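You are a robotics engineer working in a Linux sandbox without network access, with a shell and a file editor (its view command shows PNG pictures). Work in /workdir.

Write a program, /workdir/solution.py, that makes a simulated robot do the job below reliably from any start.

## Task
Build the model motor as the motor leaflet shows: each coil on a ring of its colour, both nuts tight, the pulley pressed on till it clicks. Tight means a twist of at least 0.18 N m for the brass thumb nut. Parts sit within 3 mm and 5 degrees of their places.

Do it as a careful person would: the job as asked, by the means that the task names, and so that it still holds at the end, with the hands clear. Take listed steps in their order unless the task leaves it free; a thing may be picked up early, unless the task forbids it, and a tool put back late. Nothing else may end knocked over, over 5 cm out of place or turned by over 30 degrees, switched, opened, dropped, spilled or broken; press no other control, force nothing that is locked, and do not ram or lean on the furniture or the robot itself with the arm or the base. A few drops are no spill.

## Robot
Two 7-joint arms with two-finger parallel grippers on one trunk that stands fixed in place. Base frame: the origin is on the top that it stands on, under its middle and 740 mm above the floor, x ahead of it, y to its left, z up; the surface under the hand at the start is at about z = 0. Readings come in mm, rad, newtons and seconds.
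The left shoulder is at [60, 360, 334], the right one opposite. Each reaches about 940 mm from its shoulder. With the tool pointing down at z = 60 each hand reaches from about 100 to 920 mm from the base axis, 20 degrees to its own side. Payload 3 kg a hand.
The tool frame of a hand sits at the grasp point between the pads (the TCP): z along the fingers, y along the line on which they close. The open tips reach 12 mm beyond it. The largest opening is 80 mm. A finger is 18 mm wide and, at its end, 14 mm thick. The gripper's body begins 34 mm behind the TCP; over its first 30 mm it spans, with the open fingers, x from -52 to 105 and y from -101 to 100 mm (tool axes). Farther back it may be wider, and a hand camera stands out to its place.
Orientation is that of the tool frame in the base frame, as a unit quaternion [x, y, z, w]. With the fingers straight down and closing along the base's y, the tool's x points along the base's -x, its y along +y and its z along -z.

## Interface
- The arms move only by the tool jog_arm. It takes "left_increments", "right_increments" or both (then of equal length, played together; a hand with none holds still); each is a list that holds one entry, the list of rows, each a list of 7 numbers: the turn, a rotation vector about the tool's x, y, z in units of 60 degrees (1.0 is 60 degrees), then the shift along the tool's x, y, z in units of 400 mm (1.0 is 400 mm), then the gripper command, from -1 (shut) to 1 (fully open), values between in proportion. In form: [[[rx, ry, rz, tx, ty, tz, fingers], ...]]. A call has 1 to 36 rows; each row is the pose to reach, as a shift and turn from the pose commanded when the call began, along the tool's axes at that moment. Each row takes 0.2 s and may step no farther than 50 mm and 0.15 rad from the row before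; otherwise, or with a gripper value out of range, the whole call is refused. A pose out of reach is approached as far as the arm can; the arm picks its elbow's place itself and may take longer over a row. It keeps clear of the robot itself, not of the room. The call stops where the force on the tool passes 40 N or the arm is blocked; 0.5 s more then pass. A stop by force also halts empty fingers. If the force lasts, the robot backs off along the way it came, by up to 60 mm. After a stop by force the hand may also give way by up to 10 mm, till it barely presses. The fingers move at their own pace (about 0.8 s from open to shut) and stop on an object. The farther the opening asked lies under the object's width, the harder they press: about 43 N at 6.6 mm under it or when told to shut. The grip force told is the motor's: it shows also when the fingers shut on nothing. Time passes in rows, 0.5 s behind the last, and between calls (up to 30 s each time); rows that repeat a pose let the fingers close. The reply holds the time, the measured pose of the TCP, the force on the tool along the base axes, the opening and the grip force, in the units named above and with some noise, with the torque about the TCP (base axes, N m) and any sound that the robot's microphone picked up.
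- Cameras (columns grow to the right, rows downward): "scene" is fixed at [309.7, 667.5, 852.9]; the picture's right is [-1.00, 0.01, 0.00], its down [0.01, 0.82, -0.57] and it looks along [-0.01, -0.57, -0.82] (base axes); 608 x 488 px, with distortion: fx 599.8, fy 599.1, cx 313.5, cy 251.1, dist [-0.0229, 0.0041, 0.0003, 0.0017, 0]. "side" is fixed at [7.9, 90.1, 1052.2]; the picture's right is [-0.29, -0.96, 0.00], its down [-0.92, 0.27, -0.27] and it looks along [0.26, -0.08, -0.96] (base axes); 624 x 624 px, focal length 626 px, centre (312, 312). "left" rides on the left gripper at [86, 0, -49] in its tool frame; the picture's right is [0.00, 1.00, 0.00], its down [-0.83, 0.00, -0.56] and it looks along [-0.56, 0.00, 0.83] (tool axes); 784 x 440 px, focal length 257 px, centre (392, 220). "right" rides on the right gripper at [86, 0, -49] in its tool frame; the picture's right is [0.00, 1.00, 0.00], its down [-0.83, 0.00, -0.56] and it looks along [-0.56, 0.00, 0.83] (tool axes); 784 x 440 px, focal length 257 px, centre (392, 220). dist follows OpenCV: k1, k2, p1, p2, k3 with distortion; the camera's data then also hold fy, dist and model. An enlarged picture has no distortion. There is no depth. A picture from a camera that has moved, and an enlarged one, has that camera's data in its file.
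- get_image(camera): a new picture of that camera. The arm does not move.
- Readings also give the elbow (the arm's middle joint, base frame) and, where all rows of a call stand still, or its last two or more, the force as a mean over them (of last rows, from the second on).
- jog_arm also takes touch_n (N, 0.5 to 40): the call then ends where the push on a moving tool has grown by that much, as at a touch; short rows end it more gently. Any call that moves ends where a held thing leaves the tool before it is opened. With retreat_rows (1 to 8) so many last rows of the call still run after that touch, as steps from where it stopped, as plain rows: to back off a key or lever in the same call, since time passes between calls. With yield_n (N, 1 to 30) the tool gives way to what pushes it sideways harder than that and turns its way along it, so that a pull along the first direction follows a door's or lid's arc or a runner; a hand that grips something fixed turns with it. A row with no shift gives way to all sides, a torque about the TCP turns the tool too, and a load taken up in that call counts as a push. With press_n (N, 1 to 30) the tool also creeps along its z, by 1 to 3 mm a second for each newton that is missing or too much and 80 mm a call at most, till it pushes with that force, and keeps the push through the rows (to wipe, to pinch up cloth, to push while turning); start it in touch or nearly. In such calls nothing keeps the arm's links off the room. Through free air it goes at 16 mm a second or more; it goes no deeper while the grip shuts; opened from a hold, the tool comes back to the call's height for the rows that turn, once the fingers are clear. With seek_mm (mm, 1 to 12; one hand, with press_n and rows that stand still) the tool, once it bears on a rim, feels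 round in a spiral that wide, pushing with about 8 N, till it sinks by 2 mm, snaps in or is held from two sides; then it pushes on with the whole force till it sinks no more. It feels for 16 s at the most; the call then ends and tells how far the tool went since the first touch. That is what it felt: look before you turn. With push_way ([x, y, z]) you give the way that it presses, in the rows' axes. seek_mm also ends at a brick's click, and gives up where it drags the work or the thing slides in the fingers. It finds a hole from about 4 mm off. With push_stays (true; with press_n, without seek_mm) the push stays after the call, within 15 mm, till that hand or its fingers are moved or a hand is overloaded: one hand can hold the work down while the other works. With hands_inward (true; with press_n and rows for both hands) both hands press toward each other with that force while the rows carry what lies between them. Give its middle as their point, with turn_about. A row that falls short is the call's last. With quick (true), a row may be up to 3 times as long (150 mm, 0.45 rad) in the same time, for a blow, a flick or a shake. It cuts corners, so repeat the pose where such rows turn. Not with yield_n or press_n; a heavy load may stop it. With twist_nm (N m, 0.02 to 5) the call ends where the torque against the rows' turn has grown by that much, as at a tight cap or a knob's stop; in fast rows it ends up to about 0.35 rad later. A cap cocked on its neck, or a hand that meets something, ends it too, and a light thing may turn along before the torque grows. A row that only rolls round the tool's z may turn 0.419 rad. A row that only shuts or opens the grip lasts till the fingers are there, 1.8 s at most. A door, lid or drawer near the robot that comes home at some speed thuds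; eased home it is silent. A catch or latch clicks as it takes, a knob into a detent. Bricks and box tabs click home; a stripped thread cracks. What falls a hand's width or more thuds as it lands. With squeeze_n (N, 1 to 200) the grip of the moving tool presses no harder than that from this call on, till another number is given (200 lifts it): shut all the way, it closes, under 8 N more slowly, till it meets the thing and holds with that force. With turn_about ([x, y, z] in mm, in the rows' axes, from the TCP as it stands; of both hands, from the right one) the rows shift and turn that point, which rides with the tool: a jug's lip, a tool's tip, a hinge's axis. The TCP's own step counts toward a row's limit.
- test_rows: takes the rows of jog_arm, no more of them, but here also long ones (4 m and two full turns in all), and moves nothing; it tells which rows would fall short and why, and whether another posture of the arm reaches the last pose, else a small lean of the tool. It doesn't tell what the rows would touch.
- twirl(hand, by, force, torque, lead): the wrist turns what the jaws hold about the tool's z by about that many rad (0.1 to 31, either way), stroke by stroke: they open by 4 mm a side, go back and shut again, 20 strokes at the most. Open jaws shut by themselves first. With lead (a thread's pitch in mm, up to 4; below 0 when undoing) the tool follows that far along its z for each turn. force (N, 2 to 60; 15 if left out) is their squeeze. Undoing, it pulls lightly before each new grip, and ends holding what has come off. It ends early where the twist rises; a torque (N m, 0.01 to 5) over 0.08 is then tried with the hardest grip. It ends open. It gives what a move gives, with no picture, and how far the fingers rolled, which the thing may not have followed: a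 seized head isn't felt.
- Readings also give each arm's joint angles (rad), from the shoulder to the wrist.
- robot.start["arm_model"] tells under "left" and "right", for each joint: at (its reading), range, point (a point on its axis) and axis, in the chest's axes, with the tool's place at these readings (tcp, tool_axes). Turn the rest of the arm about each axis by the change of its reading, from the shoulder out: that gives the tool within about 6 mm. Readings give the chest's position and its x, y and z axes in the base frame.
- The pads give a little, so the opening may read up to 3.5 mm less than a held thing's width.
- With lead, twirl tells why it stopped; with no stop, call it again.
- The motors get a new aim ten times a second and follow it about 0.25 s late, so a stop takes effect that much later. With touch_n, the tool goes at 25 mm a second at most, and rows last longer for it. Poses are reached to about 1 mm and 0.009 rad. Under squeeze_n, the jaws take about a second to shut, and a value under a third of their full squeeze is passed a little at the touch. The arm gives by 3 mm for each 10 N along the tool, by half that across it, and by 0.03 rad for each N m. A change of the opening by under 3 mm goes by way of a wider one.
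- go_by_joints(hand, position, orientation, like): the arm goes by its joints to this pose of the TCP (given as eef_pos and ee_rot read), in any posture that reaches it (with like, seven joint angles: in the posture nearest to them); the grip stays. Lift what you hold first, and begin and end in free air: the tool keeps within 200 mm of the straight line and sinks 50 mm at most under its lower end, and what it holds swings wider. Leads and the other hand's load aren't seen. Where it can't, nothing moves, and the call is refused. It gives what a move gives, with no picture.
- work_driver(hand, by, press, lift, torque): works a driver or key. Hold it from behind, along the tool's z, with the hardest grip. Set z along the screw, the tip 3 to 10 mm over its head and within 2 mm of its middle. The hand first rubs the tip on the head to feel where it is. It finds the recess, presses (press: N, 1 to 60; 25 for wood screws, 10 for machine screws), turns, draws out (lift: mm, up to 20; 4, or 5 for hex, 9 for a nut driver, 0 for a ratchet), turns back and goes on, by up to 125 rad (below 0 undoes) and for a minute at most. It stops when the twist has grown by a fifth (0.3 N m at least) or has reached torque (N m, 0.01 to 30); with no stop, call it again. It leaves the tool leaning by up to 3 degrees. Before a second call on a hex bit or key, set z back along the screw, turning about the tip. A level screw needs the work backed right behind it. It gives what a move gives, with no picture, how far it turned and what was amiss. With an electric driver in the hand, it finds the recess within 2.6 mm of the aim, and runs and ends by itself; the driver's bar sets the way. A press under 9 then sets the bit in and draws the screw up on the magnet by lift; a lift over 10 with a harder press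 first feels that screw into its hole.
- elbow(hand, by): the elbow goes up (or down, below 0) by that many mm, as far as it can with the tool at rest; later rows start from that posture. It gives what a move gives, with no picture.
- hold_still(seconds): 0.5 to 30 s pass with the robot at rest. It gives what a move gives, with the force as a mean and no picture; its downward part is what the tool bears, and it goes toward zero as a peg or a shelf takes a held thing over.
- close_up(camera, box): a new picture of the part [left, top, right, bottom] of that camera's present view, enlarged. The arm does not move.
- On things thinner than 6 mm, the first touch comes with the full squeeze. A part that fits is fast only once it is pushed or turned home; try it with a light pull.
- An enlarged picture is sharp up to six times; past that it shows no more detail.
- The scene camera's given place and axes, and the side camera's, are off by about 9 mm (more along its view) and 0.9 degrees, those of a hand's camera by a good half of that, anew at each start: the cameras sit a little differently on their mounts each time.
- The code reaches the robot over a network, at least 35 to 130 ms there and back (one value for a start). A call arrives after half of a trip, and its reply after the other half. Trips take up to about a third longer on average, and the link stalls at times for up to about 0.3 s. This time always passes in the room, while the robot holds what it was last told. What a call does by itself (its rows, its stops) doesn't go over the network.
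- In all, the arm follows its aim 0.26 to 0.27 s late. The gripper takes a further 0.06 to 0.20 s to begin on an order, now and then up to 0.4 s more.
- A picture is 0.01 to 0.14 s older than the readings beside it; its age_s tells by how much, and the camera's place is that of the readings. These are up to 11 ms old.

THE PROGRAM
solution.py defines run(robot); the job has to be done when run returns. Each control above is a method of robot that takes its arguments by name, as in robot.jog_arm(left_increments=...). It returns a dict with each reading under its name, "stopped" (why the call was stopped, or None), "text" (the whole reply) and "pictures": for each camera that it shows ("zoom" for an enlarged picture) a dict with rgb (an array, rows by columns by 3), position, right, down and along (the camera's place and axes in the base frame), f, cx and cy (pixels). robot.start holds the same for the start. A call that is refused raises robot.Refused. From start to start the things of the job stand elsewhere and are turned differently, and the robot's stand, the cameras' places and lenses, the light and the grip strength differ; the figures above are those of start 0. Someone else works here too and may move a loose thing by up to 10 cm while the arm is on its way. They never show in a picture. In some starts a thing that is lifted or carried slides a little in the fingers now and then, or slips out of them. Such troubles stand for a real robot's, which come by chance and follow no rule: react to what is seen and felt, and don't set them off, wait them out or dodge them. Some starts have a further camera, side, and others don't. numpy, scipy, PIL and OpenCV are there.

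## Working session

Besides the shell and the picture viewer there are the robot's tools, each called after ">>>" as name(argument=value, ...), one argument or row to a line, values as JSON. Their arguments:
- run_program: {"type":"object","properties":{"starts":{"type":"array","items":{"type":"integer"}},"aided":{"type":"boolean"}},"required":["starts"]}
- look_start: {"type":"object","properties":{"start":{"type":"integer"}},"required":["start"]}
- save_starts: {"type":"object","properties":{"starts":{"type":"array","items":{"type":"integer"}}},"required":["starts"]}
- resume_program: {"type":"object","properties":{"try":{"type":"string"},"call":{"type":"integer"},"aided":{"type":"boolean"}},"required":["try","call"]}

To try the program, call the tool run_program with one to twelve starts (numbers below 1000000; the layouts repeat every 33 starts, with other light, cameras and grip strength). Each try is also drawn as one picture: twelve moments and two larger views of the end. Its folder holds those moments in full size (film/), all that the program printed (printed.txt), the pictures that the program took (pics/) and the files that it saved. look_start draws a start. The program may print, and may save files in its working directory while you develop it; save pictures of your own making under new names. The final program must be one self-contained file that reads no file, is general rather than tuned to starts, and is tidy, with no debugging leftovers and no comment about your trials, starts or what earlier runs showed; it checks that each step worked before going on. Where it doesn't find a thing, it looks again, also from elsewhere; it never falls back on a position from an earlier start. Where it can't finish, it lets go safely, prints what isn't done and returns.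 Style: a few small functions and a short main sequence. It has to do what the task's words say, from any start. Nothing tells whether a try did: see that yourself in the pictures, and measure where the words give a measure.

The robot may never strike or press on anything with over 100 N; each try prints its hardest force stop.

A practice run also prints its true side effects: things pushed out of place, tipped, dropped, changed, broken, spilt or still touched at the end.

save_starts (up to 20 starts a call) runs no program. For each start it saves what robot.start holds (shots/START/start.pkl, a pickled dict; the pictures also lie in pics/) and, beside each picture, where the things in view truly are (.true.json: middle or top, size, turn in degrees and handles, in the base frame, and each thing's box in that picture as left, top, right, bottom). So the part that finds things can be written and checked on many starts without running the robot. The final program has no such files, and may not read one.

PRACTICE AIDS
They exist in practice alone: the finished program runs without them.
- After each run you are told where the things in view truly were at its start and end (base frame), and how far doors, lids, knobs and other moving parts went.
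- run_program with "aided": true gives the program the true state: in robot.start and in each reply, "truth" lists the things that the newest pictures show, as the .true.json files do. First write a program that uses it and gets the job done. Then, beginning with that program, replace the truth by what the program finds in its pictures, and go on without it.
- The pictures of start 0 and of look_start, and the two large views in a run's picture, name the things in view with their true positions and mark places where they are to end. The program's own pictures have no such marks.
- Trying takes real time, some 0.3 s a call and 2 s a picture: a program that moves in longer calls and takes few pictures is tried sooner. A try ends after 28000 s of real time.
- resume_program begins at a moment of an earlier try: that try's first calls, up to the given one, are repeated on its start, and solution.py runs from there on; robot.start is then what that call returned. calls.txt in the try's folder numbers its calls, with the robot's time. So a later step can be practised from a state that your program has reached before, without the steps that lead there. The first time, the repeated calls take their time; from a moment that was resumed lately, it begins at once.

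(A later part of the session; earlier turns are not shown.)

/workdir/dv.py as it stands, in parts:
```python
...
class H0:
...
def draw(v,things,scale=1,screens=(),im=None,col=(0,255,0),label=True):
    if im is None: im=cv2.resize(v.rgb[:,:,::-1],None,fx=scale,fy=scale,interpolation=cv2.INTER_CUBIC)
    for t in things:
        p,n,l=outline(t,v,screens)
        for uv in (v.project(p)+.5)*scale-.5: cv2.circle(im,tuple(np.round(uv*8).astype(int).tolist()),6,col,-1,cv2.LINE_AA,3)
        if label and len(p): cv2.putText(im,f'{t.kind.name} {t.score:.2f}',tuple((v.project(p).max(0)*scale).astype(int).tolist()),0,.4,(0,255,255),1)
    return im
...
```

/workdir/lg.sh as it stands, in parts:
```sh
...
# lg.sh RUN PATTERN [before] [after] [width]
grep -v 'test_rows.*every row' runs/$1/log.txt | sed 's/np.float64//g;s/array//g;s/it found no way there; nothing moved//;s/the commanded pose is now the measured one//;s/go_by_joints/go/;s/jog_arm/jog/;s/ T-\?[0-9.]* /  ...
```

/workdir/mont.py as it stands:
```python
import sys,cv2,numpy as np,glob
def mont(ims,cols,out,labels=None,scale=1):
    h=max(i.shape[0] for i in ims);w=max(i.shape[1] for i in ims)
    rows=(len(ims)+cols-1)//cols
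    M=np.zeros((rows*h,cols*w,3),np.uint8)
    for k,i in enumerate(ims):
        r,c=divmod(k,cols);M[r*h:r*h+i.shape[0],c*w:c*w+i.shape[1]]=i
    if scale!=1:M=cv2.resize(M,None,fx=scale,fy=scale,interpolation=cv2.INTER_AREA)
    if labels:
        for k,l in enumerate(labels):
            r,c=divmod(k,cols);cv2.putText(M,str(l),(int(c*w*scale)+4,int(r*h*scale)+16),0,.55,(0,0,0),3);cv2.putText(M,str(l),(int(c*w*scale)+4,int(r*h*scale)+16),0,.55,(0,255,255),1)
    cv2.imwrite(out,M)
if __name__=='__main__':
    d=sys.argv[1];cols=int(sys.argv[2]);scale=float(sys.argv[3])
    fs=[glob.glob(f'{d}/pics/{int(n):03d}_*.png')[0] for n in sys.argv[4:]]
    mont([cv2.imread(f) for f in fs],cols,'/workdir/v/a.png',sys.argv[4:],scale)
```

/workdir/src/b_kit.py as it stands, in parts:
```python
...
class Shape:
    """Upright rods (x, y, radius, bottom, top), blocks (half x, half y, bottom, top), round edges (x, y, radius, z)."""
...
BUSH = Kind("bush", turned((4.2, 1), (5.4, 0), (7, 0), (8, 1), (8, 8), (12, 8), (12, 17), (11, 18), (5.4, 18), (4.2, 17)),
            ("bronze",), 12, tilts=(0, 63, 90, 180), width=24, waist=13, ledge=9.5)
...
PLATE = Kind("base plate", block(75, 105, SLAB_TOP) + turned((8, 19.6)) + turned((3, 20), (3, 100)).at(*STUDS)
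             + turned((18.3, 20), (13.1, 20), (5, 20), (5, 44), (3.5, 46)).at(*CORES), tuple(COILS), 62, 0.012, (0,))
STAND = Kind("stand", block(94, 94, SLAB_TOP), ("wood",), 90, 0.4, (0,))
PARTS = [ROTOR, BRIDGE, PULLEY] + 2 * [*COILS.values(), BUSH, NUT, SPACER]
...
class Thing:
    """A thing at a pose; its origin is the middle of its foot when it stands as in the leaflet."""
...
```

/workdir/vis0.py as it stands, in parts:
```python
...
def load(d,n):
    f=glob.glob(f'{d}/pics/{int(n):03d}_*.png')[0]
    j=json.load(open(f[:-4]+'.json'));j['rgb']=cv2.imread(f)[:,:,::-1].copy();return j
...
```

View /workdir/runs/021_start8/film.png

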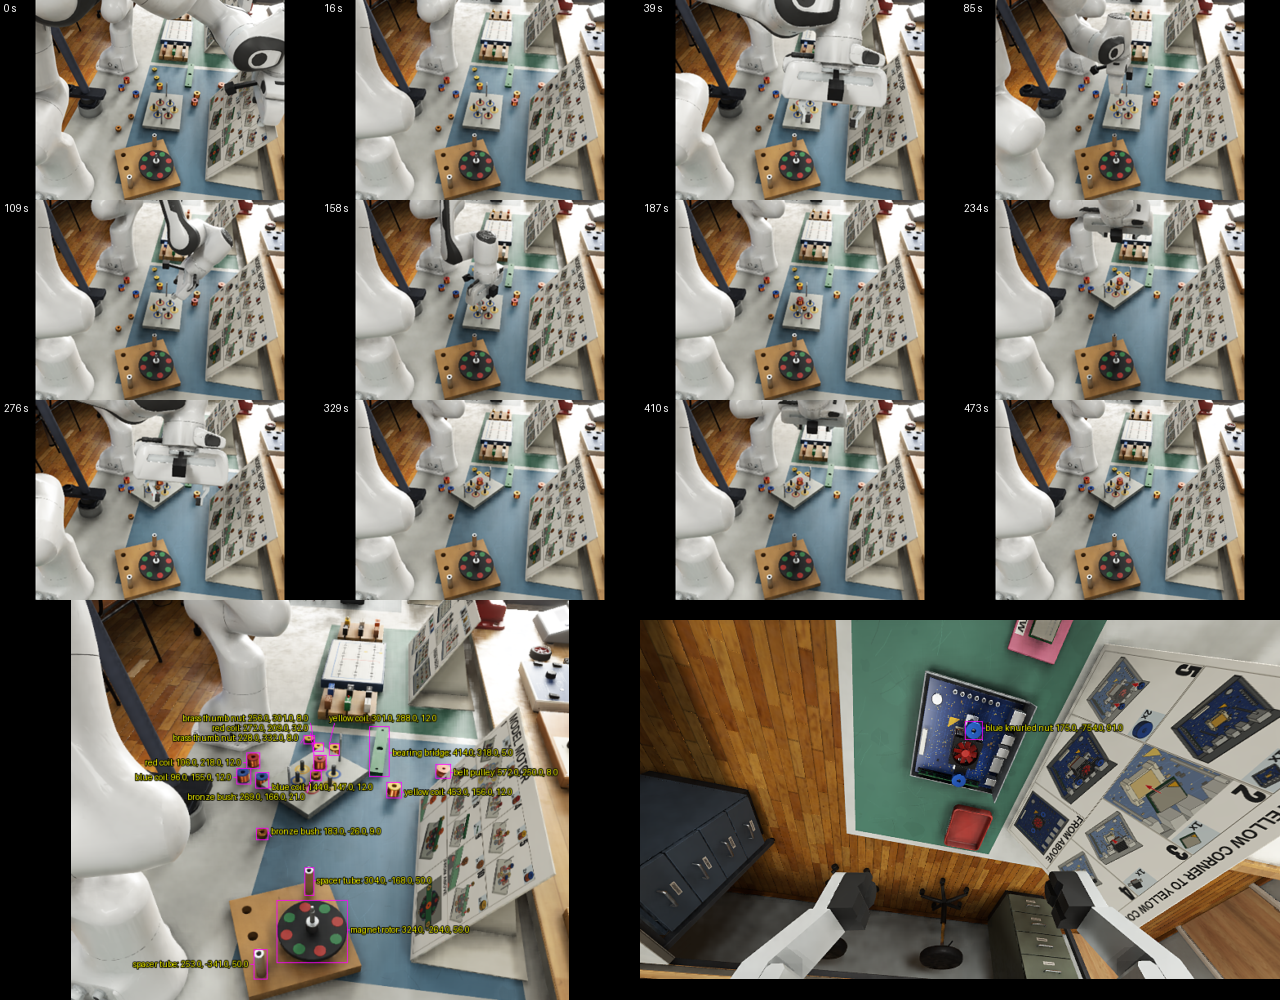

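```bash
cd /workdir && grep -v 'poor route\|every row' runs/021_start8/log.txt | sed -n '/#137 /,/#149 /p' | sed 's/the commanded pose is now the measured one//;s/it found no way there; nothing moved//;s/go_by_joints/go/' | cut -c1-250 | awk '/REFUSED/{n++; if(n>3) next} !/REFUSED/{n=0} {print}'; grep -h 'poor route' runs/021_start{1,7,20}/log.txt | sed 's/np.float64//g' | sed -E 's/([0-9]\.[0-9]{1,2})[0-9]+/\1/g' | cut -c14-230 | awk 'NR%3==1'
```

```text
  #137 t177.5 jog_arm l [ 0.4 -0.2 36. ] {'touch_n': 6} -> [292.6, 67.7, 45.7] F[2.9, -0.6, 0.5] T0.02 w28.2 g44.3  ['stopped in row 8 (left hand): TOUCH']
   depth [ 0.1 -0.4 -0.7]
  #138 t178.5 jog_arm l [0. 0. 0.]  -> [291.7, 68.6, 45.5] F[0.4, -0.1, -0.7] T0.01 w35.3 g0.1  
  #139 t179.5 jog_arm l [ -0.5   0.2 -45. ]  -> [291.3, 68.8, 90.2] F[0.3, -0.8, -0.3] T-0.01 w35.3 g0.0  
  #140 close_up l {'box': [279, 180, 503, 305]} pic 51 
   sits [ 0.3 -0.2 -1. ] 0.9 0.79
===== red coil 140
  #141 t187.3 go l   -> [150.0, 749.9, 380.5] F[-0.3, -0.6, 0.3] T0.01 w35.3 g0.0 dq 0.00 
  #142 t188.5 jog_arm r [0. 0. 0.]  -> [149.9, -749.7, 379.9] F[-0.1, 0.7, -0.6] T-0.01 w40.1 g0.0  
  #143 t192.4 go r   -> [271.7, -27.8, 91.3] F[2.2, -0.4, 0.8] T0.03 w40.1 g0.1 dq 0.64 ['stopped (right hand): the force on the tool passed its limit at 40 N (the readings are from after the stop); ']
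  #144 t193.4 go r   -> [266.5, -12.2, 89.6] F[0.4, 0.1, 0.1] T0.02 w40.1 g0.0 dq 0.46 ['stopped (right hand): the force on the tool passed its limit at 54 N (the readings are from after the stop); ']
  #144 go right REFUSED  [105. 218. 114.] [1.44, 0.42, 0.05, 2.11, -0.03, 0.61, 0.21]
  #145 t197.1 go r   -> [106.2, 216.6, 117.5] F[-0.6, 0.6, 0.1] T0.0 w40.1 g0.0 dq 0.04 
  #146 test_rows r  pic 51 ["right hand would fall short: row 2, 3 (row 2: the arm would meet the robot's body; short by 5.0 mm and 0.0 rad; no clear posture reaches the last pose from here; it does with the tool turned by [0.192, 0.192, 0.0] rad abo
  #147 t198.3 go r   -> [106.3, 216.6, 117.2] F[0.5, -0.1, -1.0] T0.0 w40.1 g0.0 dq 0.01 
  #148 test_rows r  pic 51 ["right hand would fall short: row 3 (row 3: the arm would meet the robot's body; short by 21.0 mm and 0.0 rad; another posture of the arm reaches the last pose)"]
  #149 t204.7 go r   -> [107.4, 216.8, 117.7] F[0.5, 0.6, -0.3] T0.0 w40.1 g0.1 dq 0.01 
 right [338.7  66.6 339.8] [253.1 368.2 116.2] 28.39 [(19.05), (5.33), (-8.63), (-14.45), (-12.47), (13.34)] [0.8, -0.0, 0.0, 2.1, 0.2, 1.2, 1.0] [1.2, 0.9, -0.0, 1.1, 0.3, 1.1, 1.1]
 right [338.7  66.6 339.8] [252.3 368.2 114. ] 5.98 [(-13.46), (-19.07), (-19.61), (-21.15), (-19.94), (-13.69)] [0.8, -0.0, 0.0, 2.1, 0.2, 1.2, 1.0] [0.9, 0.9, 0.5, 1.2, -0.4, 1.0, -3.1]
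 left [ 196.7 -240.1  113.8] [ 196.2 -240.5  111.5] 9.71 [(-3.46), (-18.72), (-20.56), (-19.84), (-19.94), (-11.73)] [1.3, 0.5, -0.0, 1.9, 0.4, 0.7, 1.2] [1.1, 0.5, 0.1, 1.9, -0.1, 0.6, -0.6]
 left [ 196.7 -240.1  113.8] [ 196.2 -240.5  111.5] 7.52 [(-6.99), (-19.77), (-20.89), (-21.11), (-21.34), (-20.71)] [1.3, 0.5, -0.0, 1.9, 0.4, 0.7, 1.2] [1.3, 0.5, 0.0, 1.9, -0.0, 0.6, -2.3]
 left [ 196.7 -240.1  113.8] [ 196.8 -239.9  113.7] 16.91 [(13.76), (11.14), (-13.45), (-15.20), (-13.68), (-11.73)] [1.3, 0.5, -0.0, 1.9, 0.4, 0.7, 1.2] [1.6, 0.5, -0.3, 2.0, 0.7, 0.6, 1.5]
 left [ 196.4 -239.7  113.8] [ 196.4 -239.7  113.7] 18.44 [(2.71), (-6.26), (-14.15), (-19.99), (-19.98), (-21.36)] [1.8, 0.5, -0.4, 2.0, 0.8, 0.5, 1.7] [0.4, 0.6, 0.8, 2.0, -0.7, 0.4, -3.1]
 right [ 150.2 -750.   380.3] [ 295.2 -326.4  113.7] 24.67 [(-17.82), (-17.82), (-17.82), (-17.82), (-17.82), (-18.94)] [-1.3, -0.4, -0.0, 2.4, -0.0, 1.1, -0.0] [-1.4, 0.6, 1.6, 2.7, 2.2, -0.5, -0.6]
 left [149.9 749.7 379.7] [ 295.4 -326.5  113.7] 24.80 [(-6.71), (1.88), (13.80), (14.55), (-6.71), (-6.13)] [-1.3, -0.4, -0.0, 2.4, -0.0, 1.2, -0.0] [1.2, 1.0, 0.0, 1.0, -0.1, 1.3, -0.2]
 right [338.5  67.2  90.8] [205.  407.2 117.5] 16.05 [(-6.09), (10.17), (5.11), (-12.92), (-18.76), (-17.50)] [0.9, 0.3, 0.0, 2.2, 0.3, 0.6, 0.8] [1.2, 0.8, 0.0, 1.4, 1.1, 0.7, 1.2]
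 right [ 150.1 -749.9  379.9] [343.9 359.5 105.7] 30.0 [(-18.56), (-5.82), (7.58), (-18.56), (-18.56), (-19.22)] [-1.2, -0.4, -0.0, 2.4, -0.0, 1.2, -0.0] [1.5, 1.3, -0.8, 0.7, 0.5, 1.3, 1.9]
```

```bash
cd /workdir
cat >> dv.py <<'E'
KN={k.name:k for k in (*PARTS,PLATE,STAND)}
def dumps(run):
    files=[f for f in sorted(glob.glob(f'/workdir/runs/{run}/pics/*.png')) if not os.path.basename(f).startswith('000')]
    def th(x):
        if isinstance(x,list): return [th(y) for y in x]
        k=KN[x[0]]
        return Thing(replace(k,shape=Shape(*x[4])) if k is PLATE else k,x[1],x[2],x[3])
    class D:
        def __init__(s,tag,vs,ts): s.tag=tag;s.vs=vs;s.__dict__.update({k:th(t) for k,t in ts.items()});s.k=vs[0]['call']
        @property
        def view(s):
            d=s.vs[0];h=H0(d['mount']);h.white=d['white'];v=view(files[d['call']],h,d['width']);v.tool=d['tool'];assert np.allclose(v.place,d['place']);return v
    return [D(*d) for d in pickle.load(open(f'/workdir/runs/{run}/dumps.pkl','rb'))]
def show(ds,cols=4,scale=.5,out='v/a.png',dots=True):
    ims=[]
    for d in ds:
        v=d.view;ims.append(draw(v,(d.found or [d.guess]) if dots else [],1,getattr(d,'screens',()),label=False))
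    mont(ims,cols,'/workdir/'+out,[f"{d.tag} {d.k} {d.guess.kind.name} {d.found[0].score if d.found else 0:.2f}" for d in ds],scale)
E
python3 - <<'E'
from dv import *
A=dumps('021_start1');B=dumps('021_start20');C=dumps('021_start7')
h=[d for d in A if d.tag=='hand']
ds=[h[1],h[3],h[8],[d for d in A if d.tag=='sits'][-1]]+[d for d in B if d.tag=='close' and d.guess.kind is BUSH][1:4]+[C[-1]]
show(ds,2,.9)
E
```

```text
(no output)
```

View /workdir/v/a.png

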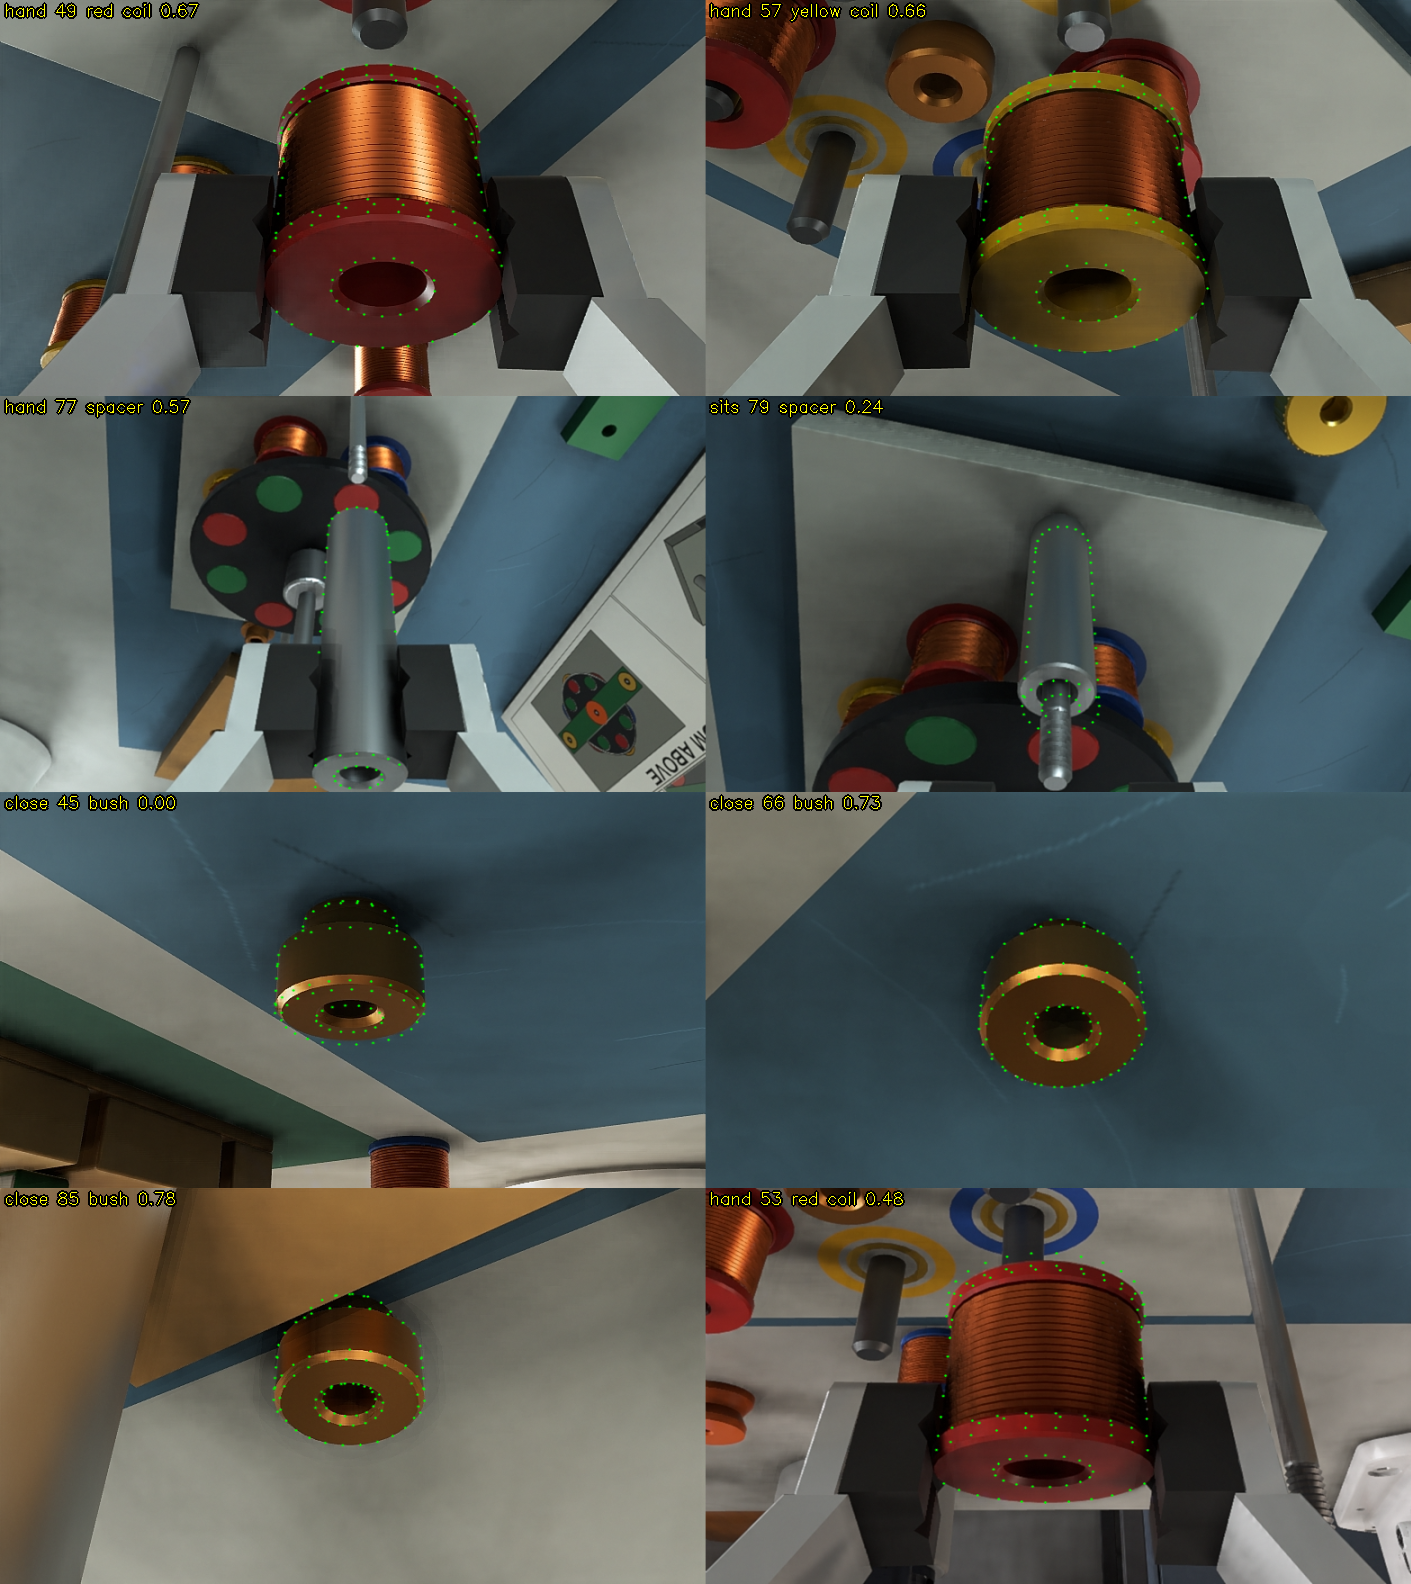

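```bash
cd /workdir && ls && wc -l src/*.py && cat mk.sh && cat exp/full.py && cat src/dev.py && cat src/a_head.py src/b_kit.py
```

```text
__pycache__
dv.py
ed.py
exp
lg.sh
mk.sh
mont.py
pics
runs
shots
solution.py
src
start0
truth.py
v
vis0.py
   71 src/a_head.py
  150 src/b_kit.py
  159 src/c_arm.py
  126 src/d_plan.py
   43 src/dev.py
  183 src/e_see.py
   72 src/f_map.py
  137 src/g_find.py
  190 src/h_bench.py
  252 src/i_handle.py
   60 src/j_main.py
 1443 total
#!/bin/bash
# mk.sh exp.py : dev build
cd /workdir; cat src/[a-z]_*.py src/dev.py "$@" > solution.py; python3 -m py_compile solution.py && echo built

_run = run
def run(robot):
    import traceback
    try:
        _run(Spy(robot))
    except Exception:
        log(traceback.format_exc()); raise
    log("cpu", _time.process_time())

# ---- development only
import time as _time
_LOG = open("log.txt", "w")
np.set_printoptions(suppress=True, precision=1, linewidth=200)
def log(*a):
    print(*a, file=_LOG, flush=True)
class Spy:
    def __init__(self, robot):
        self._r = robot; self.start = robot.start; self.Refused = robot.Refused; self.n = 0; self.k = 0; self.t = 0
    def __getattr__(self, name):
        def call(**kw):
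            side = kw.get("hand") or kw.get("camera") or ("left" if "left_increments" in kw else "right")
            args = {k: v for k, v in kw.items() if not k.endswith("increments") and k not in ("hand", "camera", "like", "orientation", "position")}
            self.n += 1
            try:
                r = getattr(self._r, name)(**kw)
            except self.Refused as e:
                self.n -= 1
                log(f"  #{self.n} {name} {side} REFUSED {e}", np.round(kw.get("position", 0)), np.round(kw.get("like", 0), 2).tolist()); raise
            extra = [l for l in r["text"].split("\n") if not l.startswith(("left_", "right_", "chest", "time_s", "left joints", "right joints", "head", "taken")) and "has an f" not in l and "stops so far" not in l]
            extra = [l.replace("the force on the tool changed by as much as was asked; the commanded pose now lies on the row's line, as far along as the tool got", "TOUCH") for l in extra]
            if "time_s" in r:
                rows = kw.get(side + "_increments")
                d = np.array(rows[0][-1][3:6]) * 400 if rows else ""
                dq = f"dq {abs(np.array(kw['like']) - r[side + '_joint angles']).max():.2f}" if "like" in kw else ""
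                log(f"  #{self.n} t{r['time_s']} {name} {side[0]} {d} {args or ''} -> {r[side + '_eef_pos']} F{r[side + '_contact_force']} T{r[side + '_wrist_torque'][2]} w{r[side + '_width']} g{r[side + '_grip_force']} {dq}", extra or "")
            else:
                for p in r["pictures"].values(): p["call"] = self.k; self.k += 1
                log(f"  #{self.n} {name} {side[0]} {args or ''} pic {self.k - 1}", extra or "")
            return r
        return call
import pickle as _pickle
_DUMPS = []
def dump(tag, views, **things):
    def plain(x):
        return [plain(y) for y in x] if isinstance(x, (list, tuple)) else (x.kind.name, x.pos, x.rot, x.score, (x.shape.rods, x.shape.blocks, x.shape.circles))
    _DUMPS.append((tag, [dict(call=v.call, place=v.place, tool=v.tool, width=v.width, mount=v.hand.mount.copy(), white=v.hand.white, side=v.hand.side) for v in views], {k: plain(t) for k, t in things.items()}))
    _pickle.dump(_DUMPS, open("dumps.pkl", "wb"))
_init = View.__init__
def _spy_init(self, picture, hand):
    _init(self, picture, hand); self.call = picture.get("call"); self.width = hand.width
View.__init__ = _spy_init
"""Builds the model motor of the leaflet with two arms, guided by the hand cameras and by touch.

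Lengths are in mm and the base frame, unless said otherwise. A pose is a position and a rotation matrix.
"""
from collections import Counter
from dataclasses import dataclass, field, replace
from functools import cache, cached_property
from itertools import product

import cv2
import numpy as np
from scipy.ndimage import gaussian_filter1d, map_coordinates
from scipy.spatial import KDTree
from scipy.spatial.distance import cdist
from scipy.spatial.transform import Rotation

UP = np.array([0.0, 0.0, 1.0])


class Trouble(Exception):
    """A step did not work."""


def unit(v):
    return v / (np.linalg.norm(v, axis=-1, keepdims=True) + 1e-12)


def turn(axis, degrees):
    return Rotation.from_euler(axis, degrees, degrees=True).as_matrix()


def spin(vector):
    return Rotation.from_rotvec(vector).as_matrix()


def swing(a, b):
    """The shortest rotation that takes direction a to direction b."""
    return Rotation.align_vectors([b], [a])[0].as_matrix()


def angle(a, b):
    return np.degrees(np.arccos(np.clip(np.dot(unit(a), unit(b)), -1, 1)))


def gap(a, b):
    """The distance between two points as seen from above."""
    return np.linalg.norm((np.asarray(a) - b)[..., :2], axis=-1)


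def pointing(yaw, tilt=0.0):
    """Fingers down, turned about the vertical, then leant so that the camera rises."""
    return turn("z", yaw) @ np.diag([-1.0, 1.0, -1.0]) @ turn("y", tilt)


def ring(radius, count):
    t = np.linspace(0, 2 * np.pi, count, endpoint=False)
    return radius * np.stack([np.cos(t), np.sin(t), 0 * t], 1)

def line(a, b):
    """Points along a line, each with the stretch of line that it stands for."""
    a, b = np.array(a, float), np.array(b, float)
    count = int(np.linalg.norm(b - a) ** 0.6) + 1
    return np.c_[a + (np.arange(count)[:, None] + 0.5) / count * (b - a), np.tile((b - a) / count, (count, 1))]


def grid(centre, reach, step):
    """Points on a level plane about a centre."""
    x, y = (np.arange(-(r // step), r // step + 1) * step for r in np.broadcast_to(reach, 2))
    return centre + np.stack(np.meshgrid(x, y, [0.0]), -1).reshape(-1, 3)


# ---------------------------------------------------------------- the kit

CORES = ring(44, 6)
STUDS = np.array([[0.0, 85.0, 0.0], [0.0, -85.0, 0.0]])
SLAB_TOP = 20.0  # of the motor's base plate and of the wooden stand


@dataclass(frozen=True)
class Shape:
    """Upright rods (x, y, radius, bottom, top), blocks (half x, half y, bottom, top), round edges (x, y, radius, z)."""
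    rods: tuple = ()
    blocks: tuple = ()
    circles: tuple = ()

    def __add__(self, other):
        return Shape(self.rods + other.rods, self.blocks + other.blocks, self.circles + other.circles)

    def at(self, *places):
        """The shape at each of some places; blocks only change their height."""
        return Shape(tuple((a + x, b + y, r, low + z, top + z) for x, y, z in places for a, b, r, low, top in self.rods),
                     tuple((a, b, low + z, top + z) for x, y, z in places for a, b, low, top in self.blocks),
                     tuple((a + x, b + y, r, c + z) for x, y, z in places for a, b, r, c in self.circles))

    @cached_property
    def height(self):
        return max(solid[-1] for solid in self.rods + self.blocks)

    @cached_property
    def skin(self):
        """Points all over the surface."""
        points = []
        for x, y, radius, bottom, top in self.rods:
            for z in np.linspace(bottom, top, int((top - bottom) / 7) + 2):
                points.append(ring(radius, max(8, int(radius * 1.3))) + [x, y, z])
            points += [ring(r, int(r) + 1) + [x, y, top] for r in np.arange(0, radius - 4, 8)]
        for a, b, bottom, top in self.blocks:
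            face = np.array(list(product(np.linspace(-a, a, int(a / 4) + 1), np.linspace(-b, b, int(b / 4) + 1), [0])))
            rim = face[(abs(face[:, 0]) == a) | (abs(face[:, 1]) == b)]
            points += [face + top * UP, rim + (bottom + top) / 2 * UP, rim + bottom * UP]
        return np.vstack(points)

    @cached_property
    def rims(self):
        """The sharp edges, in the form that line gives."""
        parts = []
        for x, y, radius, z in self.circles:
            points = ring(radius, int(7 * radius ** 0.5))
            parts.append(np.c_[points + [x, y, z], np.cross(UP, points) * 2 * np.pi / len(points)])
        for a, b, *levels in self.blocks:
            corners = [(a, b), (-a, b), (-a, -b), (a, -b), (a, b)]
            parts += [line((*p, z), (*q, z)) for p, q in zip(corners, corners[1:]) for z in levels]
        return np.vstack(parts)


def turned(*profile):
    """A round shape, from the corners (radius, z) of its profile."""
    rods = tuple((0, 0, max(r, s), z, top) for (r, z), (s, top) in zip(profile, profile[1:]) if top > z)
    return Shape(rods, (), tuple((0, 0, *corner) for corner in profile))


def block(half_x, half_y, top):
    return Shape(blocks=((half_x, half_y, 0, top),))


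@dataclass(eq=False)
class Kind:
    """What is known of one kind of thing."""
    name: str
    shape: Shape
    tints: tuple = ()  # the tints that show within reach of its middle, each with at least that share
    reach: float = 0.0
    share: float = 0.3
    tilts: tuple = (0, 90)  # in which it can rest; with one over 90 among them, its two ends differ
    width: float = 0.0  # between the pads
    waist: float = 0.0  # where on its axis it is gripped
    ledge: float = 0.0  # the finger tips stay this far over its foot

    @property
    def small(self):
        return 0 < self.reach < 18 and not self.shape.blocks

    @property
    def reversible(self):
        return max(self.tilts) <= 90


BOBBIN = turned((5.5, 1), (6.5, 0), (15, 0), (15, 2), (14, 2), (14, 22), (15, 22), (15, 23.7), (6.5, 24), (5.5, 23))
COILS = {tint: Kind(f"{tint} coil", BOBBIN, (tint,), 15, 0.1, width=30, waist=12, ledge=12)
         for tint in ("red", "yellow", "blue")}
BUSH = Kind("bush", turned((4.2, 1), (5.4, 0), (7, 0), (8, 1), (8, 8), (12, 8), (12, 17), (11, 18), (5.4, 18), (4.2, 17)),
            ("bronze",), 12, tilts=(0, 63, 90, 180), width=24, waist=13, ledge=9.5)
NUT = Kind("nut", turned((3.2, 1), (4.3, 0), (7, 0), (7, 4), (13, 4), (13, 14), (12, 15), (4.3, 15), (3.2, 14)),
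           ("yellow",), 13, tilts=(0, 90, 180), width=26, waist=9.5, ledge=5)
PULLEY = Kind("pulley", turned((3.1, 1), (4.2, 0), (17, 0), (17, 3), (13, 3), (13, 13), (17, 13), (17, 16), (4.2, 16),
                               (3.1, 15)), ("orange",), 17, width=34, waist=8, ledge=1.5)
SPACER = Kind("spacer", turned((4, 0), (8, 0), (8, 60), (4, 60)), width=16, waist=49)
ROTOR = Kind("rotor", turned((4, 0), (4, 16), (11, 16), (11, 37), (58, 37), (58, 43), (11, 43), (11, 63), (4, 63),
                             (4, 92), (3, 92), (3, 103), (2, 104)),
             ("red", "green"), 54, 0.02, (0, 34, 132), width=8, waist=82)
BRIDGE = Kind("bridge", block(16, 100, 10) + turned((8.2, 10)) + turned((3.8, 10)).at(*STUDS),
              ("green",), 16, 0.4, (0,), width=32, waist=5, ledge=1.5)
PLATE = Kind("base plate", block(75, 105, SLAB_TOP) + turned((8, 19.6)) + turned((3, 20), (3, 100)).at(*STUDS)
             + turned((18.3, 20), (13.1, 20), (5, 20), (5, 44), (3.5, 46)).at(*CORES), tuple(COILS), 62, 0.012, (0,))
STAND = Kind("stand", block(94, 94, SLAB_TOP), ("wood",), 90, 0.4, (0,))
PARTS = [ROTOR, BRIDGE, PULLEY] + 2 * [*COILS.values(), BUSH, NUT, SPACER]


@dataclass(eq=False)
class Thing:
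    """A thing at a pose; its origin is the middle of its foot when it stands as in the leaflet."""
    kind: Kind
    pos: np.ndarray
    rot: np.ndarray = field(default_factory=lambda: np.eye(3))
    score: float = 0.0  # how well the last pictures bore it out

    @property
    def shape(self):
        return self.kind.shape

    @property
    def axis(self):
        return self.rot[:, 2]

    @property
    def middle(self):
        return self.at(self.shape.height / 2 * UP)

    @property
    def skin(self):
        return self.at(self.shape.skin)

    def at(self, points):
        return self.pos + np.asarray(points, float) @ self.rot.T

    def moved(self, pos, rot=np.eye(3)):
        """The same thing, carried by a frame that goes from the origin to this pose."""
        return replace(self, pos=pos + rot @ self.pos, rot=rot @ self.rot)

    def within(self, pos, rot):
        """The same thing, given in the frame that has this pose."""
        return self.moved(-rot.T @ pos, rot.T)

    def reversed(self):
        return replace(self, pos=self.at(self.shape.height * UP), rot=self.rot @ turn("x", 180))

    def covers(self, points):
        """Which points lie over or under its first block."""
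        return (abs((points - self.pos) @ self.rot)[..., :2] < self.shape.blocks[0][:2]).all(-1)
```

```bash
cd /workdir && cat src/c_arm.py src/d_plan.py
```

```text
# ---------------------------------------------------------------- arms and hands

PAD = np.array([0.0, 0.0, 3.0])  # the pads' middle in the tool frame


@cache
def hand_boxes(opening):
    """The hand as boxes (low corners, high corners) in the tool frame; the fingers and the body come first."""
    w, boxes = opening / 2, []
    for out, back, front in ((15, -6, 12), (21, -14, -6), (27, -34, -14)):
        boxes += [(-10, w, back, 10, w + out, front), (-10, -w - out, back, 10, -w, front)]
    boxes += [(-20, -102, -112, 20, 102, -34), (-32, -60, -112, 32, 60, -70), (-53, -17, -84, 0, 17, -45),
              (74, -16, -84, 109, 16, -48), (0, -8, -98, 80, 8, -68), (-47, -92, -150, 47, 92, -107)]
    boxes = np.array(boxes, float)
    return boxes[:, :3], boxes[:, 3:]


def clearance(pos, rot, boxes, cloud, cap=30.0):
    """How far boxes carried at a pose keep from the points of a cloud; below 0 they reach into it."""
    low, high = boxes
    local = (cloud - pos) @ rot
    local = local[((local > low.min(0) - cap) & (local < high.max(0) + cap)).all(1)]
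    over = np.maximum(low - local[:, None], local[:, None] - high)
    return (np.linalg.norm(np.maximum(over, 0), axis=2) + np.minimum(over.max(2), 0)).min(initial=cap)


def lowest(pos, rot, boxes):
    return pos[2] + np.minimum(boxes[0] * rot[2], boxes[1] * rot[2]).sum(1).min()


class Chain:
    """An arm's kinematics, for many postures at once."""

    def __init__(self, model, chest):
        self.zero = np.array(model["at"])
        self.low, self.high = np.array(model["range"]).T
        self.points, self.axes = np.array(model["point"]) + chest, unit(np.array(model["axis"]))
        self.tcp, self.tool = np.array(model["tcp"]) + chest, np.array(model["tool_axes"]).T
        self.shoulder = self.points[0]

    def forward(self, q):
        rot, shift, points, axes = np.tile(np.eye(3), (len(q), 1, 1)), 0.0, [], []
        for k in range(7):
            points.append(rot @ self.points[k] + shift)
            axes.append(rot @ self.axes[k])
            rot = rot @ spin((q[:, k] - self.zero[k])[:, None] * self.axes[k])
            shift = points[-1] - rot @ self.points[k]
        return rot @ self.tcp + shift, rot @ self.tool, np.stack(points, 1), np.stack(axes, 1)

    def strain(self, q):
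        """How far each joint is toward its stop, from -1 to 1."""
        return (2 * q - self.low - self.high) / (self.high - self.low)

    def solve(self, pos, rot, q, steps=40):
        """Postures near q for these poses, kept off the stops, and which of them reach."""
        for step in range(steps):
            now, facing, points, axes = self.forward(q)
            error = np.c_[(pos - now) / 300, Rotation.from_matrix(rot @ facing.transpose(0, 2, 1)).as_rotvec()]
            columns = np.concatenate([np.cross(axes, now[:, None] - points) / 300, axes], 2)
            jacobian = columns.transpose(0, 2, 1)
            inverse = columns @ np.linalg.inv(jacobian @ columns + 1e-3 * np.eye(6))
            ease = -0.2 * self.strain(q) ** 9 * (step < steps - 6)
            change = ease + (inverse @ (error[..., None] - jacobian @ ease[..., None]))[..., 0]
            change *= np.minimum(1, 0.4 / (abs(change).max(1, keepdims=True) + 1e-9))
            q = np.clip(q + change, self.low + 0.03, self.high - 0.03)
        return q, np.linalg.norm(error, axis=1) < 0.006

    def seeds(self, pos):
        """Postures to search from: the elbow up or to either side, each with two rolls of the wrist."""
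        away = pos - self.shoulder
        bearing = np.arctan2(away[:, 1], away[:, 0]) * np.sign(self.axes[0, 2])
        table = [(a, b, c, 2.4, d, e, roll) for roll in (-2.2, 0.6) for a, b, c, d, e in (
            (0, 0, 0, 0, 0.9), (-0.9, -0.8, 0.9, 0.7, 0.9), (0.9, -0.8, -0.9, -0.7, 0.9))]
        return np.array(table)[None] + bearing[:, None, None] * np.eye(7)[0]


class Hand:
    """One arm with its gripper and camera, and the last readings of them."""

    def __init__(self, robot, side):
        self.robot, self.side = robot, side
        self.chain = Chain(robot.start["arm_model"][side], np.array(robot.start["chest position"]))
        self.mount = np.zeros(6)  # the camera's shift and turn from its given place
        self.white = np.ones(3)
        self.held = None  # the held thing, in the tool frame
        self.opening = 80.0
        self.read(robot.start)

    def read(self, reply, aim=None):
        """Takes in a reply; aim is the pose last commanded, where that is known."""
        self.pos = np.array(reply[f"{self.side}_eef_pos"])
        self.rot = Rotation.from_quat(reply[f"{self.side}_ee_rot"]).as_matrix()
        self.q = np.array(reply[f"{self.side}_joint angles"])
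        self.force = np.array(reply[f"{self.side}_contact_force"])
        self.width = reply[f"{self.side}_width"]
        self.aim = aim if aim and np.linalg.norm(aim[0] - self.pos) < 5 else (self.pos, self.rot)
        if self.held and (self.width < self.held.kind.width - 5 or "left the tool" in str(reply["stopped"])):
            self.held = None
            raise Trouble("it slipped out of the fingers")
        return reply

    def rows(self, pos, rot, step=40.0, rest=0):
        shift = self.aim[1].T @ (pos - self.aim[0])
        twist = Rotation.from_matrix(self.aim[1].T @ rot).as_rotvec()
        count = int(min(max(np.linalg.norm(shift) / step, np.linalg.norm(twist) / 0.14) + 1, 36 - rest))
        parts = np.minimum(np.arange(1, count + rest + 1) / count, 1)
        rows = [[*(t * twist / np.radians(60)), *(t * shift / 400), self.opening / 40 - 1] for t in parts]
        return {f"{self.side}_increments": [np.array(rows).tolist()]}

    def jog(self, pos=None, rot=None, step=40.0, rest=0, **options):
        """Goes straight to a pose; what is left out of it stays as it is."""
        start = self.aim[0]
        pos, rot = start if pos is None else pos, self.aim[1] if rot is None else rot
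        reply = self.robot.jog_arm(**self.rows(pos, rot, step, rest), **options)
        if "press_n" in options or "yield_n" in options:
            return self.read(reply)
        if reply["stopped"]:
            way = unit(pos - start)
            pos = start + way * np.dot(reply[f"{self.side}_eef_pos"] - start, way)
        return self.read(reply, (pos, rot))

    def can_jog(self, pos, rot):
        return f"{self.side} hand would fall short" not in self.robot.test_rows(**self.rows(pos, rot))

    def fingers(self, opening, **options):
        self.opening = float(np.clip(opening, 0, 80))
        return self.jog(**options)

    def lower(self, pos, rot):
        """Goes to a pose slowly; nothing should be in the way."""
        if self.jog(pos, rot, step=10, touch_n=8)["stopped"] and np.linalg.norm(self.pos - pos) > 3:
            raise Trouble("the hand met something on its way")

    def release(self, spare=10.0):
        if self.held:
            width, self.held = self.held.kind.width, None
            self.fingers(width + spare)

    def go(self, pos, rot, q=None):
        """Goes to a pose by the joints, which is also the most exact way; False if the robot refuses."""
        try:
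            reply = self.robot.go_by_joints(hand=self.side, position=pos.tolist(),
                                            orientation=Rotation.from_matrix(rot).as_quat().tolist(),
                                            like=(self.q if q is None else q).tolist())
        except self.robot.Refused:
            return False
        self.read(reply, (pos, rot))
        return np.linalg.norm(self.pos - pos) < 8

    def boxes(self):
        """The hand and what it holds, as boxes."""
        low, high = hand_boxes(self.width)
        if self.held:
            points = self.held.skin
            low, high = np.vstack([low, points.min(0)]), np.vstack([high, points.max(0)])
        return low, high


# ---------------------------------------------------------------- planning moves

@dataclass(eq=False)
class Plan:
    """A working pose of a hand, the place over it from which it is approached, and the posture there."""
    hand: Hand
    pos: np.ndarray
    rot: np.ndarray
    over: np.ndarray
    cost: float = 0.0
    q: np.ndarray = None
    opening: float = 80.0  # of the fingers, at its widest
    thing: Thing = None  # that it takes, or is to put in place
    held: Thing = None  # the same in the tool frame

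    def apart(self, other):
        """How much two plans for one thing differ, in mm and degrees together."""
        return (np.linalg.norm(self.pos - other.pos) + 40 * np.linalg.norm(self.rot - other.rot)
                + 0.5 * angle(self.held.axis, other.held.axis))

    def room(self, cloud):
        """How far the hand keeps from a cloud on its way in."""
        return min(clearance(pos, self.rot, hand_boxes(self.opening), cloud) for pos in np.linspace(self.pos, self.over, 3))

    def resembles(self, other):
        return self.hand is other.hand and (abs(self.q - other.q) < [0.15] * 6 + [1.0]).all()


def robot_cloud(hands):
    """The robot's own fixed parts: the mast, and the arms' pedestals and shoulders."""
    mast = Shape(((0, 0, 50, 0, 110), (-30, 0, 35, 110, 500), (25, 0, 35, 70, 125)))
    pedestal = Shape(((-35, 0, 95, 0, 30), (0, 0, 72, 0, 270), (0, 0, 120, 270, 400)))
    return np.vstack([mast.skin] + [pedestal.skin + hand.chain.shoulder * [1, 1, 0] for hand in hands])


def arm_clearance(joints, cloud, cap=30.0):
    """How far the wrist and the forearm keep from a cloud, given the joints' points."""
    balls = np.array([joints[5], (joints[5] + joints[6]) / 2, 0.7 * joints[5] + 0.3 * joints[3], joints[3]])
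    near = cloud[cloud[:, 2] > balls[:, 2].min() - 90]
    return (cdist(near, balls) - 60).min(initial=cap)


def with_room(plans, cloud, least=0.5):
    """Those plans that leave the hand room on its way in, with the lack of room added to their cost."""
    plans = [plan for plan in plans if lowest(plan.pos, plan.rot, hand_boxes(plan.opening)) > 0.8]
    if plans:
        cloud = cloud[KDTree([plan.pos[:2] for plan in plans]).query(cloud[:, :2])[0] < 220]
    rooms = [plan.room(cloud) for plan in plans]
    return [replace(plan, cost=plan.cost + 60 / (room + 3)) for plan, room in zip(plans, rooms) if room >= least]


def reachable(plans, cloud, roll_room=0.0):
    """Those plans that their arm reaches, each with its best posture; the cheapest first."""
    found = []
    for hand in {plan.hand for plan in plans}:
        own, chain = [plan for plan in plans if plan.hand is hand], hand.chain
        seeds = chain.seeds(np.array([plan.pos for plan in own]))
        each = seeds.shape[1]
        pos, rot, over = (np.repeat([getattr(p, key) for p in own], each, 0) for key in ("pos", "rot", "over"))
        q, good = chain.solve(pos, rot, seeds.reshape(-1, 7))
        q_over, good_over = chain.solve(over, rot, q, steps=16)
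        strain = np.maximum(abs(chain.strain(q)), abs(chain.strain(q_over)))
        strain[:, 6] += roll_room
        cost = (8 * (strain ** 12).sum(1) + 2 * abs(q[:, 2]) + 2 * abs(q[:, 4]) + 0.4 * abs(q_over - hand.q).max(1)
                + 2 * abs(q_over - q).max(1))
        cost[~(good & good_over)] = np.inf
        joints, joints_over = chain.forward(q)[2], chain.forward(q_over)[2]
        for k, plan in enumerate(own):
            best = k * each + cost[k * each:(k + 1) * each].argmin()
            if np.isfinite(cost[best]):
                room = min(arm_clearance(j[best], cloud) for j in (joints, joints_over))
                plan.q, plan.cost = q_over[best], plan.cost + cost[best] + 0.3 * (30 - room)
                found += [plan] if room > 0 else []
    return sorted(found, key=lambda plan: plan.cost)


def route_clearance(hand, postures, cloud):
    """The least room that the hand has when the joints go evenly from one posture to the next."""
    legs = [np.linspace(a, b, int(abs(b - a).max() * 10) + 3)[1:-1] for a, b in zip(postures, postures[1:])]
    pos, rot, joints, _ = hand.chain.forward(np.vstack(legs))
    boxes = hand.boxes()
    return min(min(clearance(p, r, boxes, cloud), lowest(p, r, boxes), arm_clearance(j, cloud) + 10)
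               for p, r, j in zip(pos, rot, joints))


def steadied(chain, start, end, depth=2):
    """The stops after start, with more put in where the joints' even way would tip a held thing."""
    (pos,), (rot,), _, _ = chain.forward((start[2] + end[2])[None] / 2)
    up = unit(start[1][2] + end[1][2])
    if depth == 0 or angle(rot[2], up) < 7:
        return [end]
    pos[2], rot = max(pos[2], (start[0][2] + end[0][2]) / 2), swing(rot @ up, UP) @ rot
    (q,), (good,) = chain.solve(pos[None], rot[None], (start[2] + end[2])[None] / 2, steps=16)
    if not good:
        return [end]
    return steadied(chain, start, (pos, rot, q), depth - 1) + steadied(chain, (pos, rot, q), end, depth - 1)


def routes(hand, goal):
    """Ways to a goal (position, rotation, posture) as lists of such stops: the direct one, then ever higher ones."""
    start = hand.pos, hand.rot, hand.q
    for level in (0, 150, 200, 260, 340, 420):
        stops = [start]
        for pos, rot, q in (start, goal):
            for outward in (0, 50, 100) if pos[2] < level - 20 else ():
                raised = pos * [1, 1, 0] + level * UP + outward * unit((pos - hand.chain.shoulder) * [1, 1, 0])
                (posture,), (good,) = hand.chain.solve(raised[None], rot[None], q[None], steps=16)
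                if good:
                    stops.append((raised, rot, posture))
                    break
        legs = zip(stops, stops[1:] + [goal])
        yield [stop for a, b in legs for stop in (steadied(hand.chain, a, b) if hand.held else [b])]


def travel(plan, cloud):
    """Takes the hand to the place over a plan by the lowest way that is well clear; False if there is no way."""
    hand, ways = plan.hand, []
    ends = min(clearance(p, r, hand.boxes(), cloud) for p, r in ((hand.pos, hand.rot), (plan.over, plan.rot)))
    for stops in routes(hand, (plan.over, plan.rot, plan.q)):
        ways.append((route_clearance(hand, [hand.q] + [stop[2] for stop in stops], cloud), stops))
        if ways[-1][0] > min(22, ends - 3):
            break
    room, stops = max(ways, key=lambda way: way[0])
    if room <= min(22, ends - 3): log("   poor route", hand.side, hand.pos, plan.over, ends, [w[0] for w in ways], hand.q.round(2).tolist(), plan.q.round(2).tolist())
    return room > min(8, ends - 3) and all(hand.go(*stop) for stop in stops)
```

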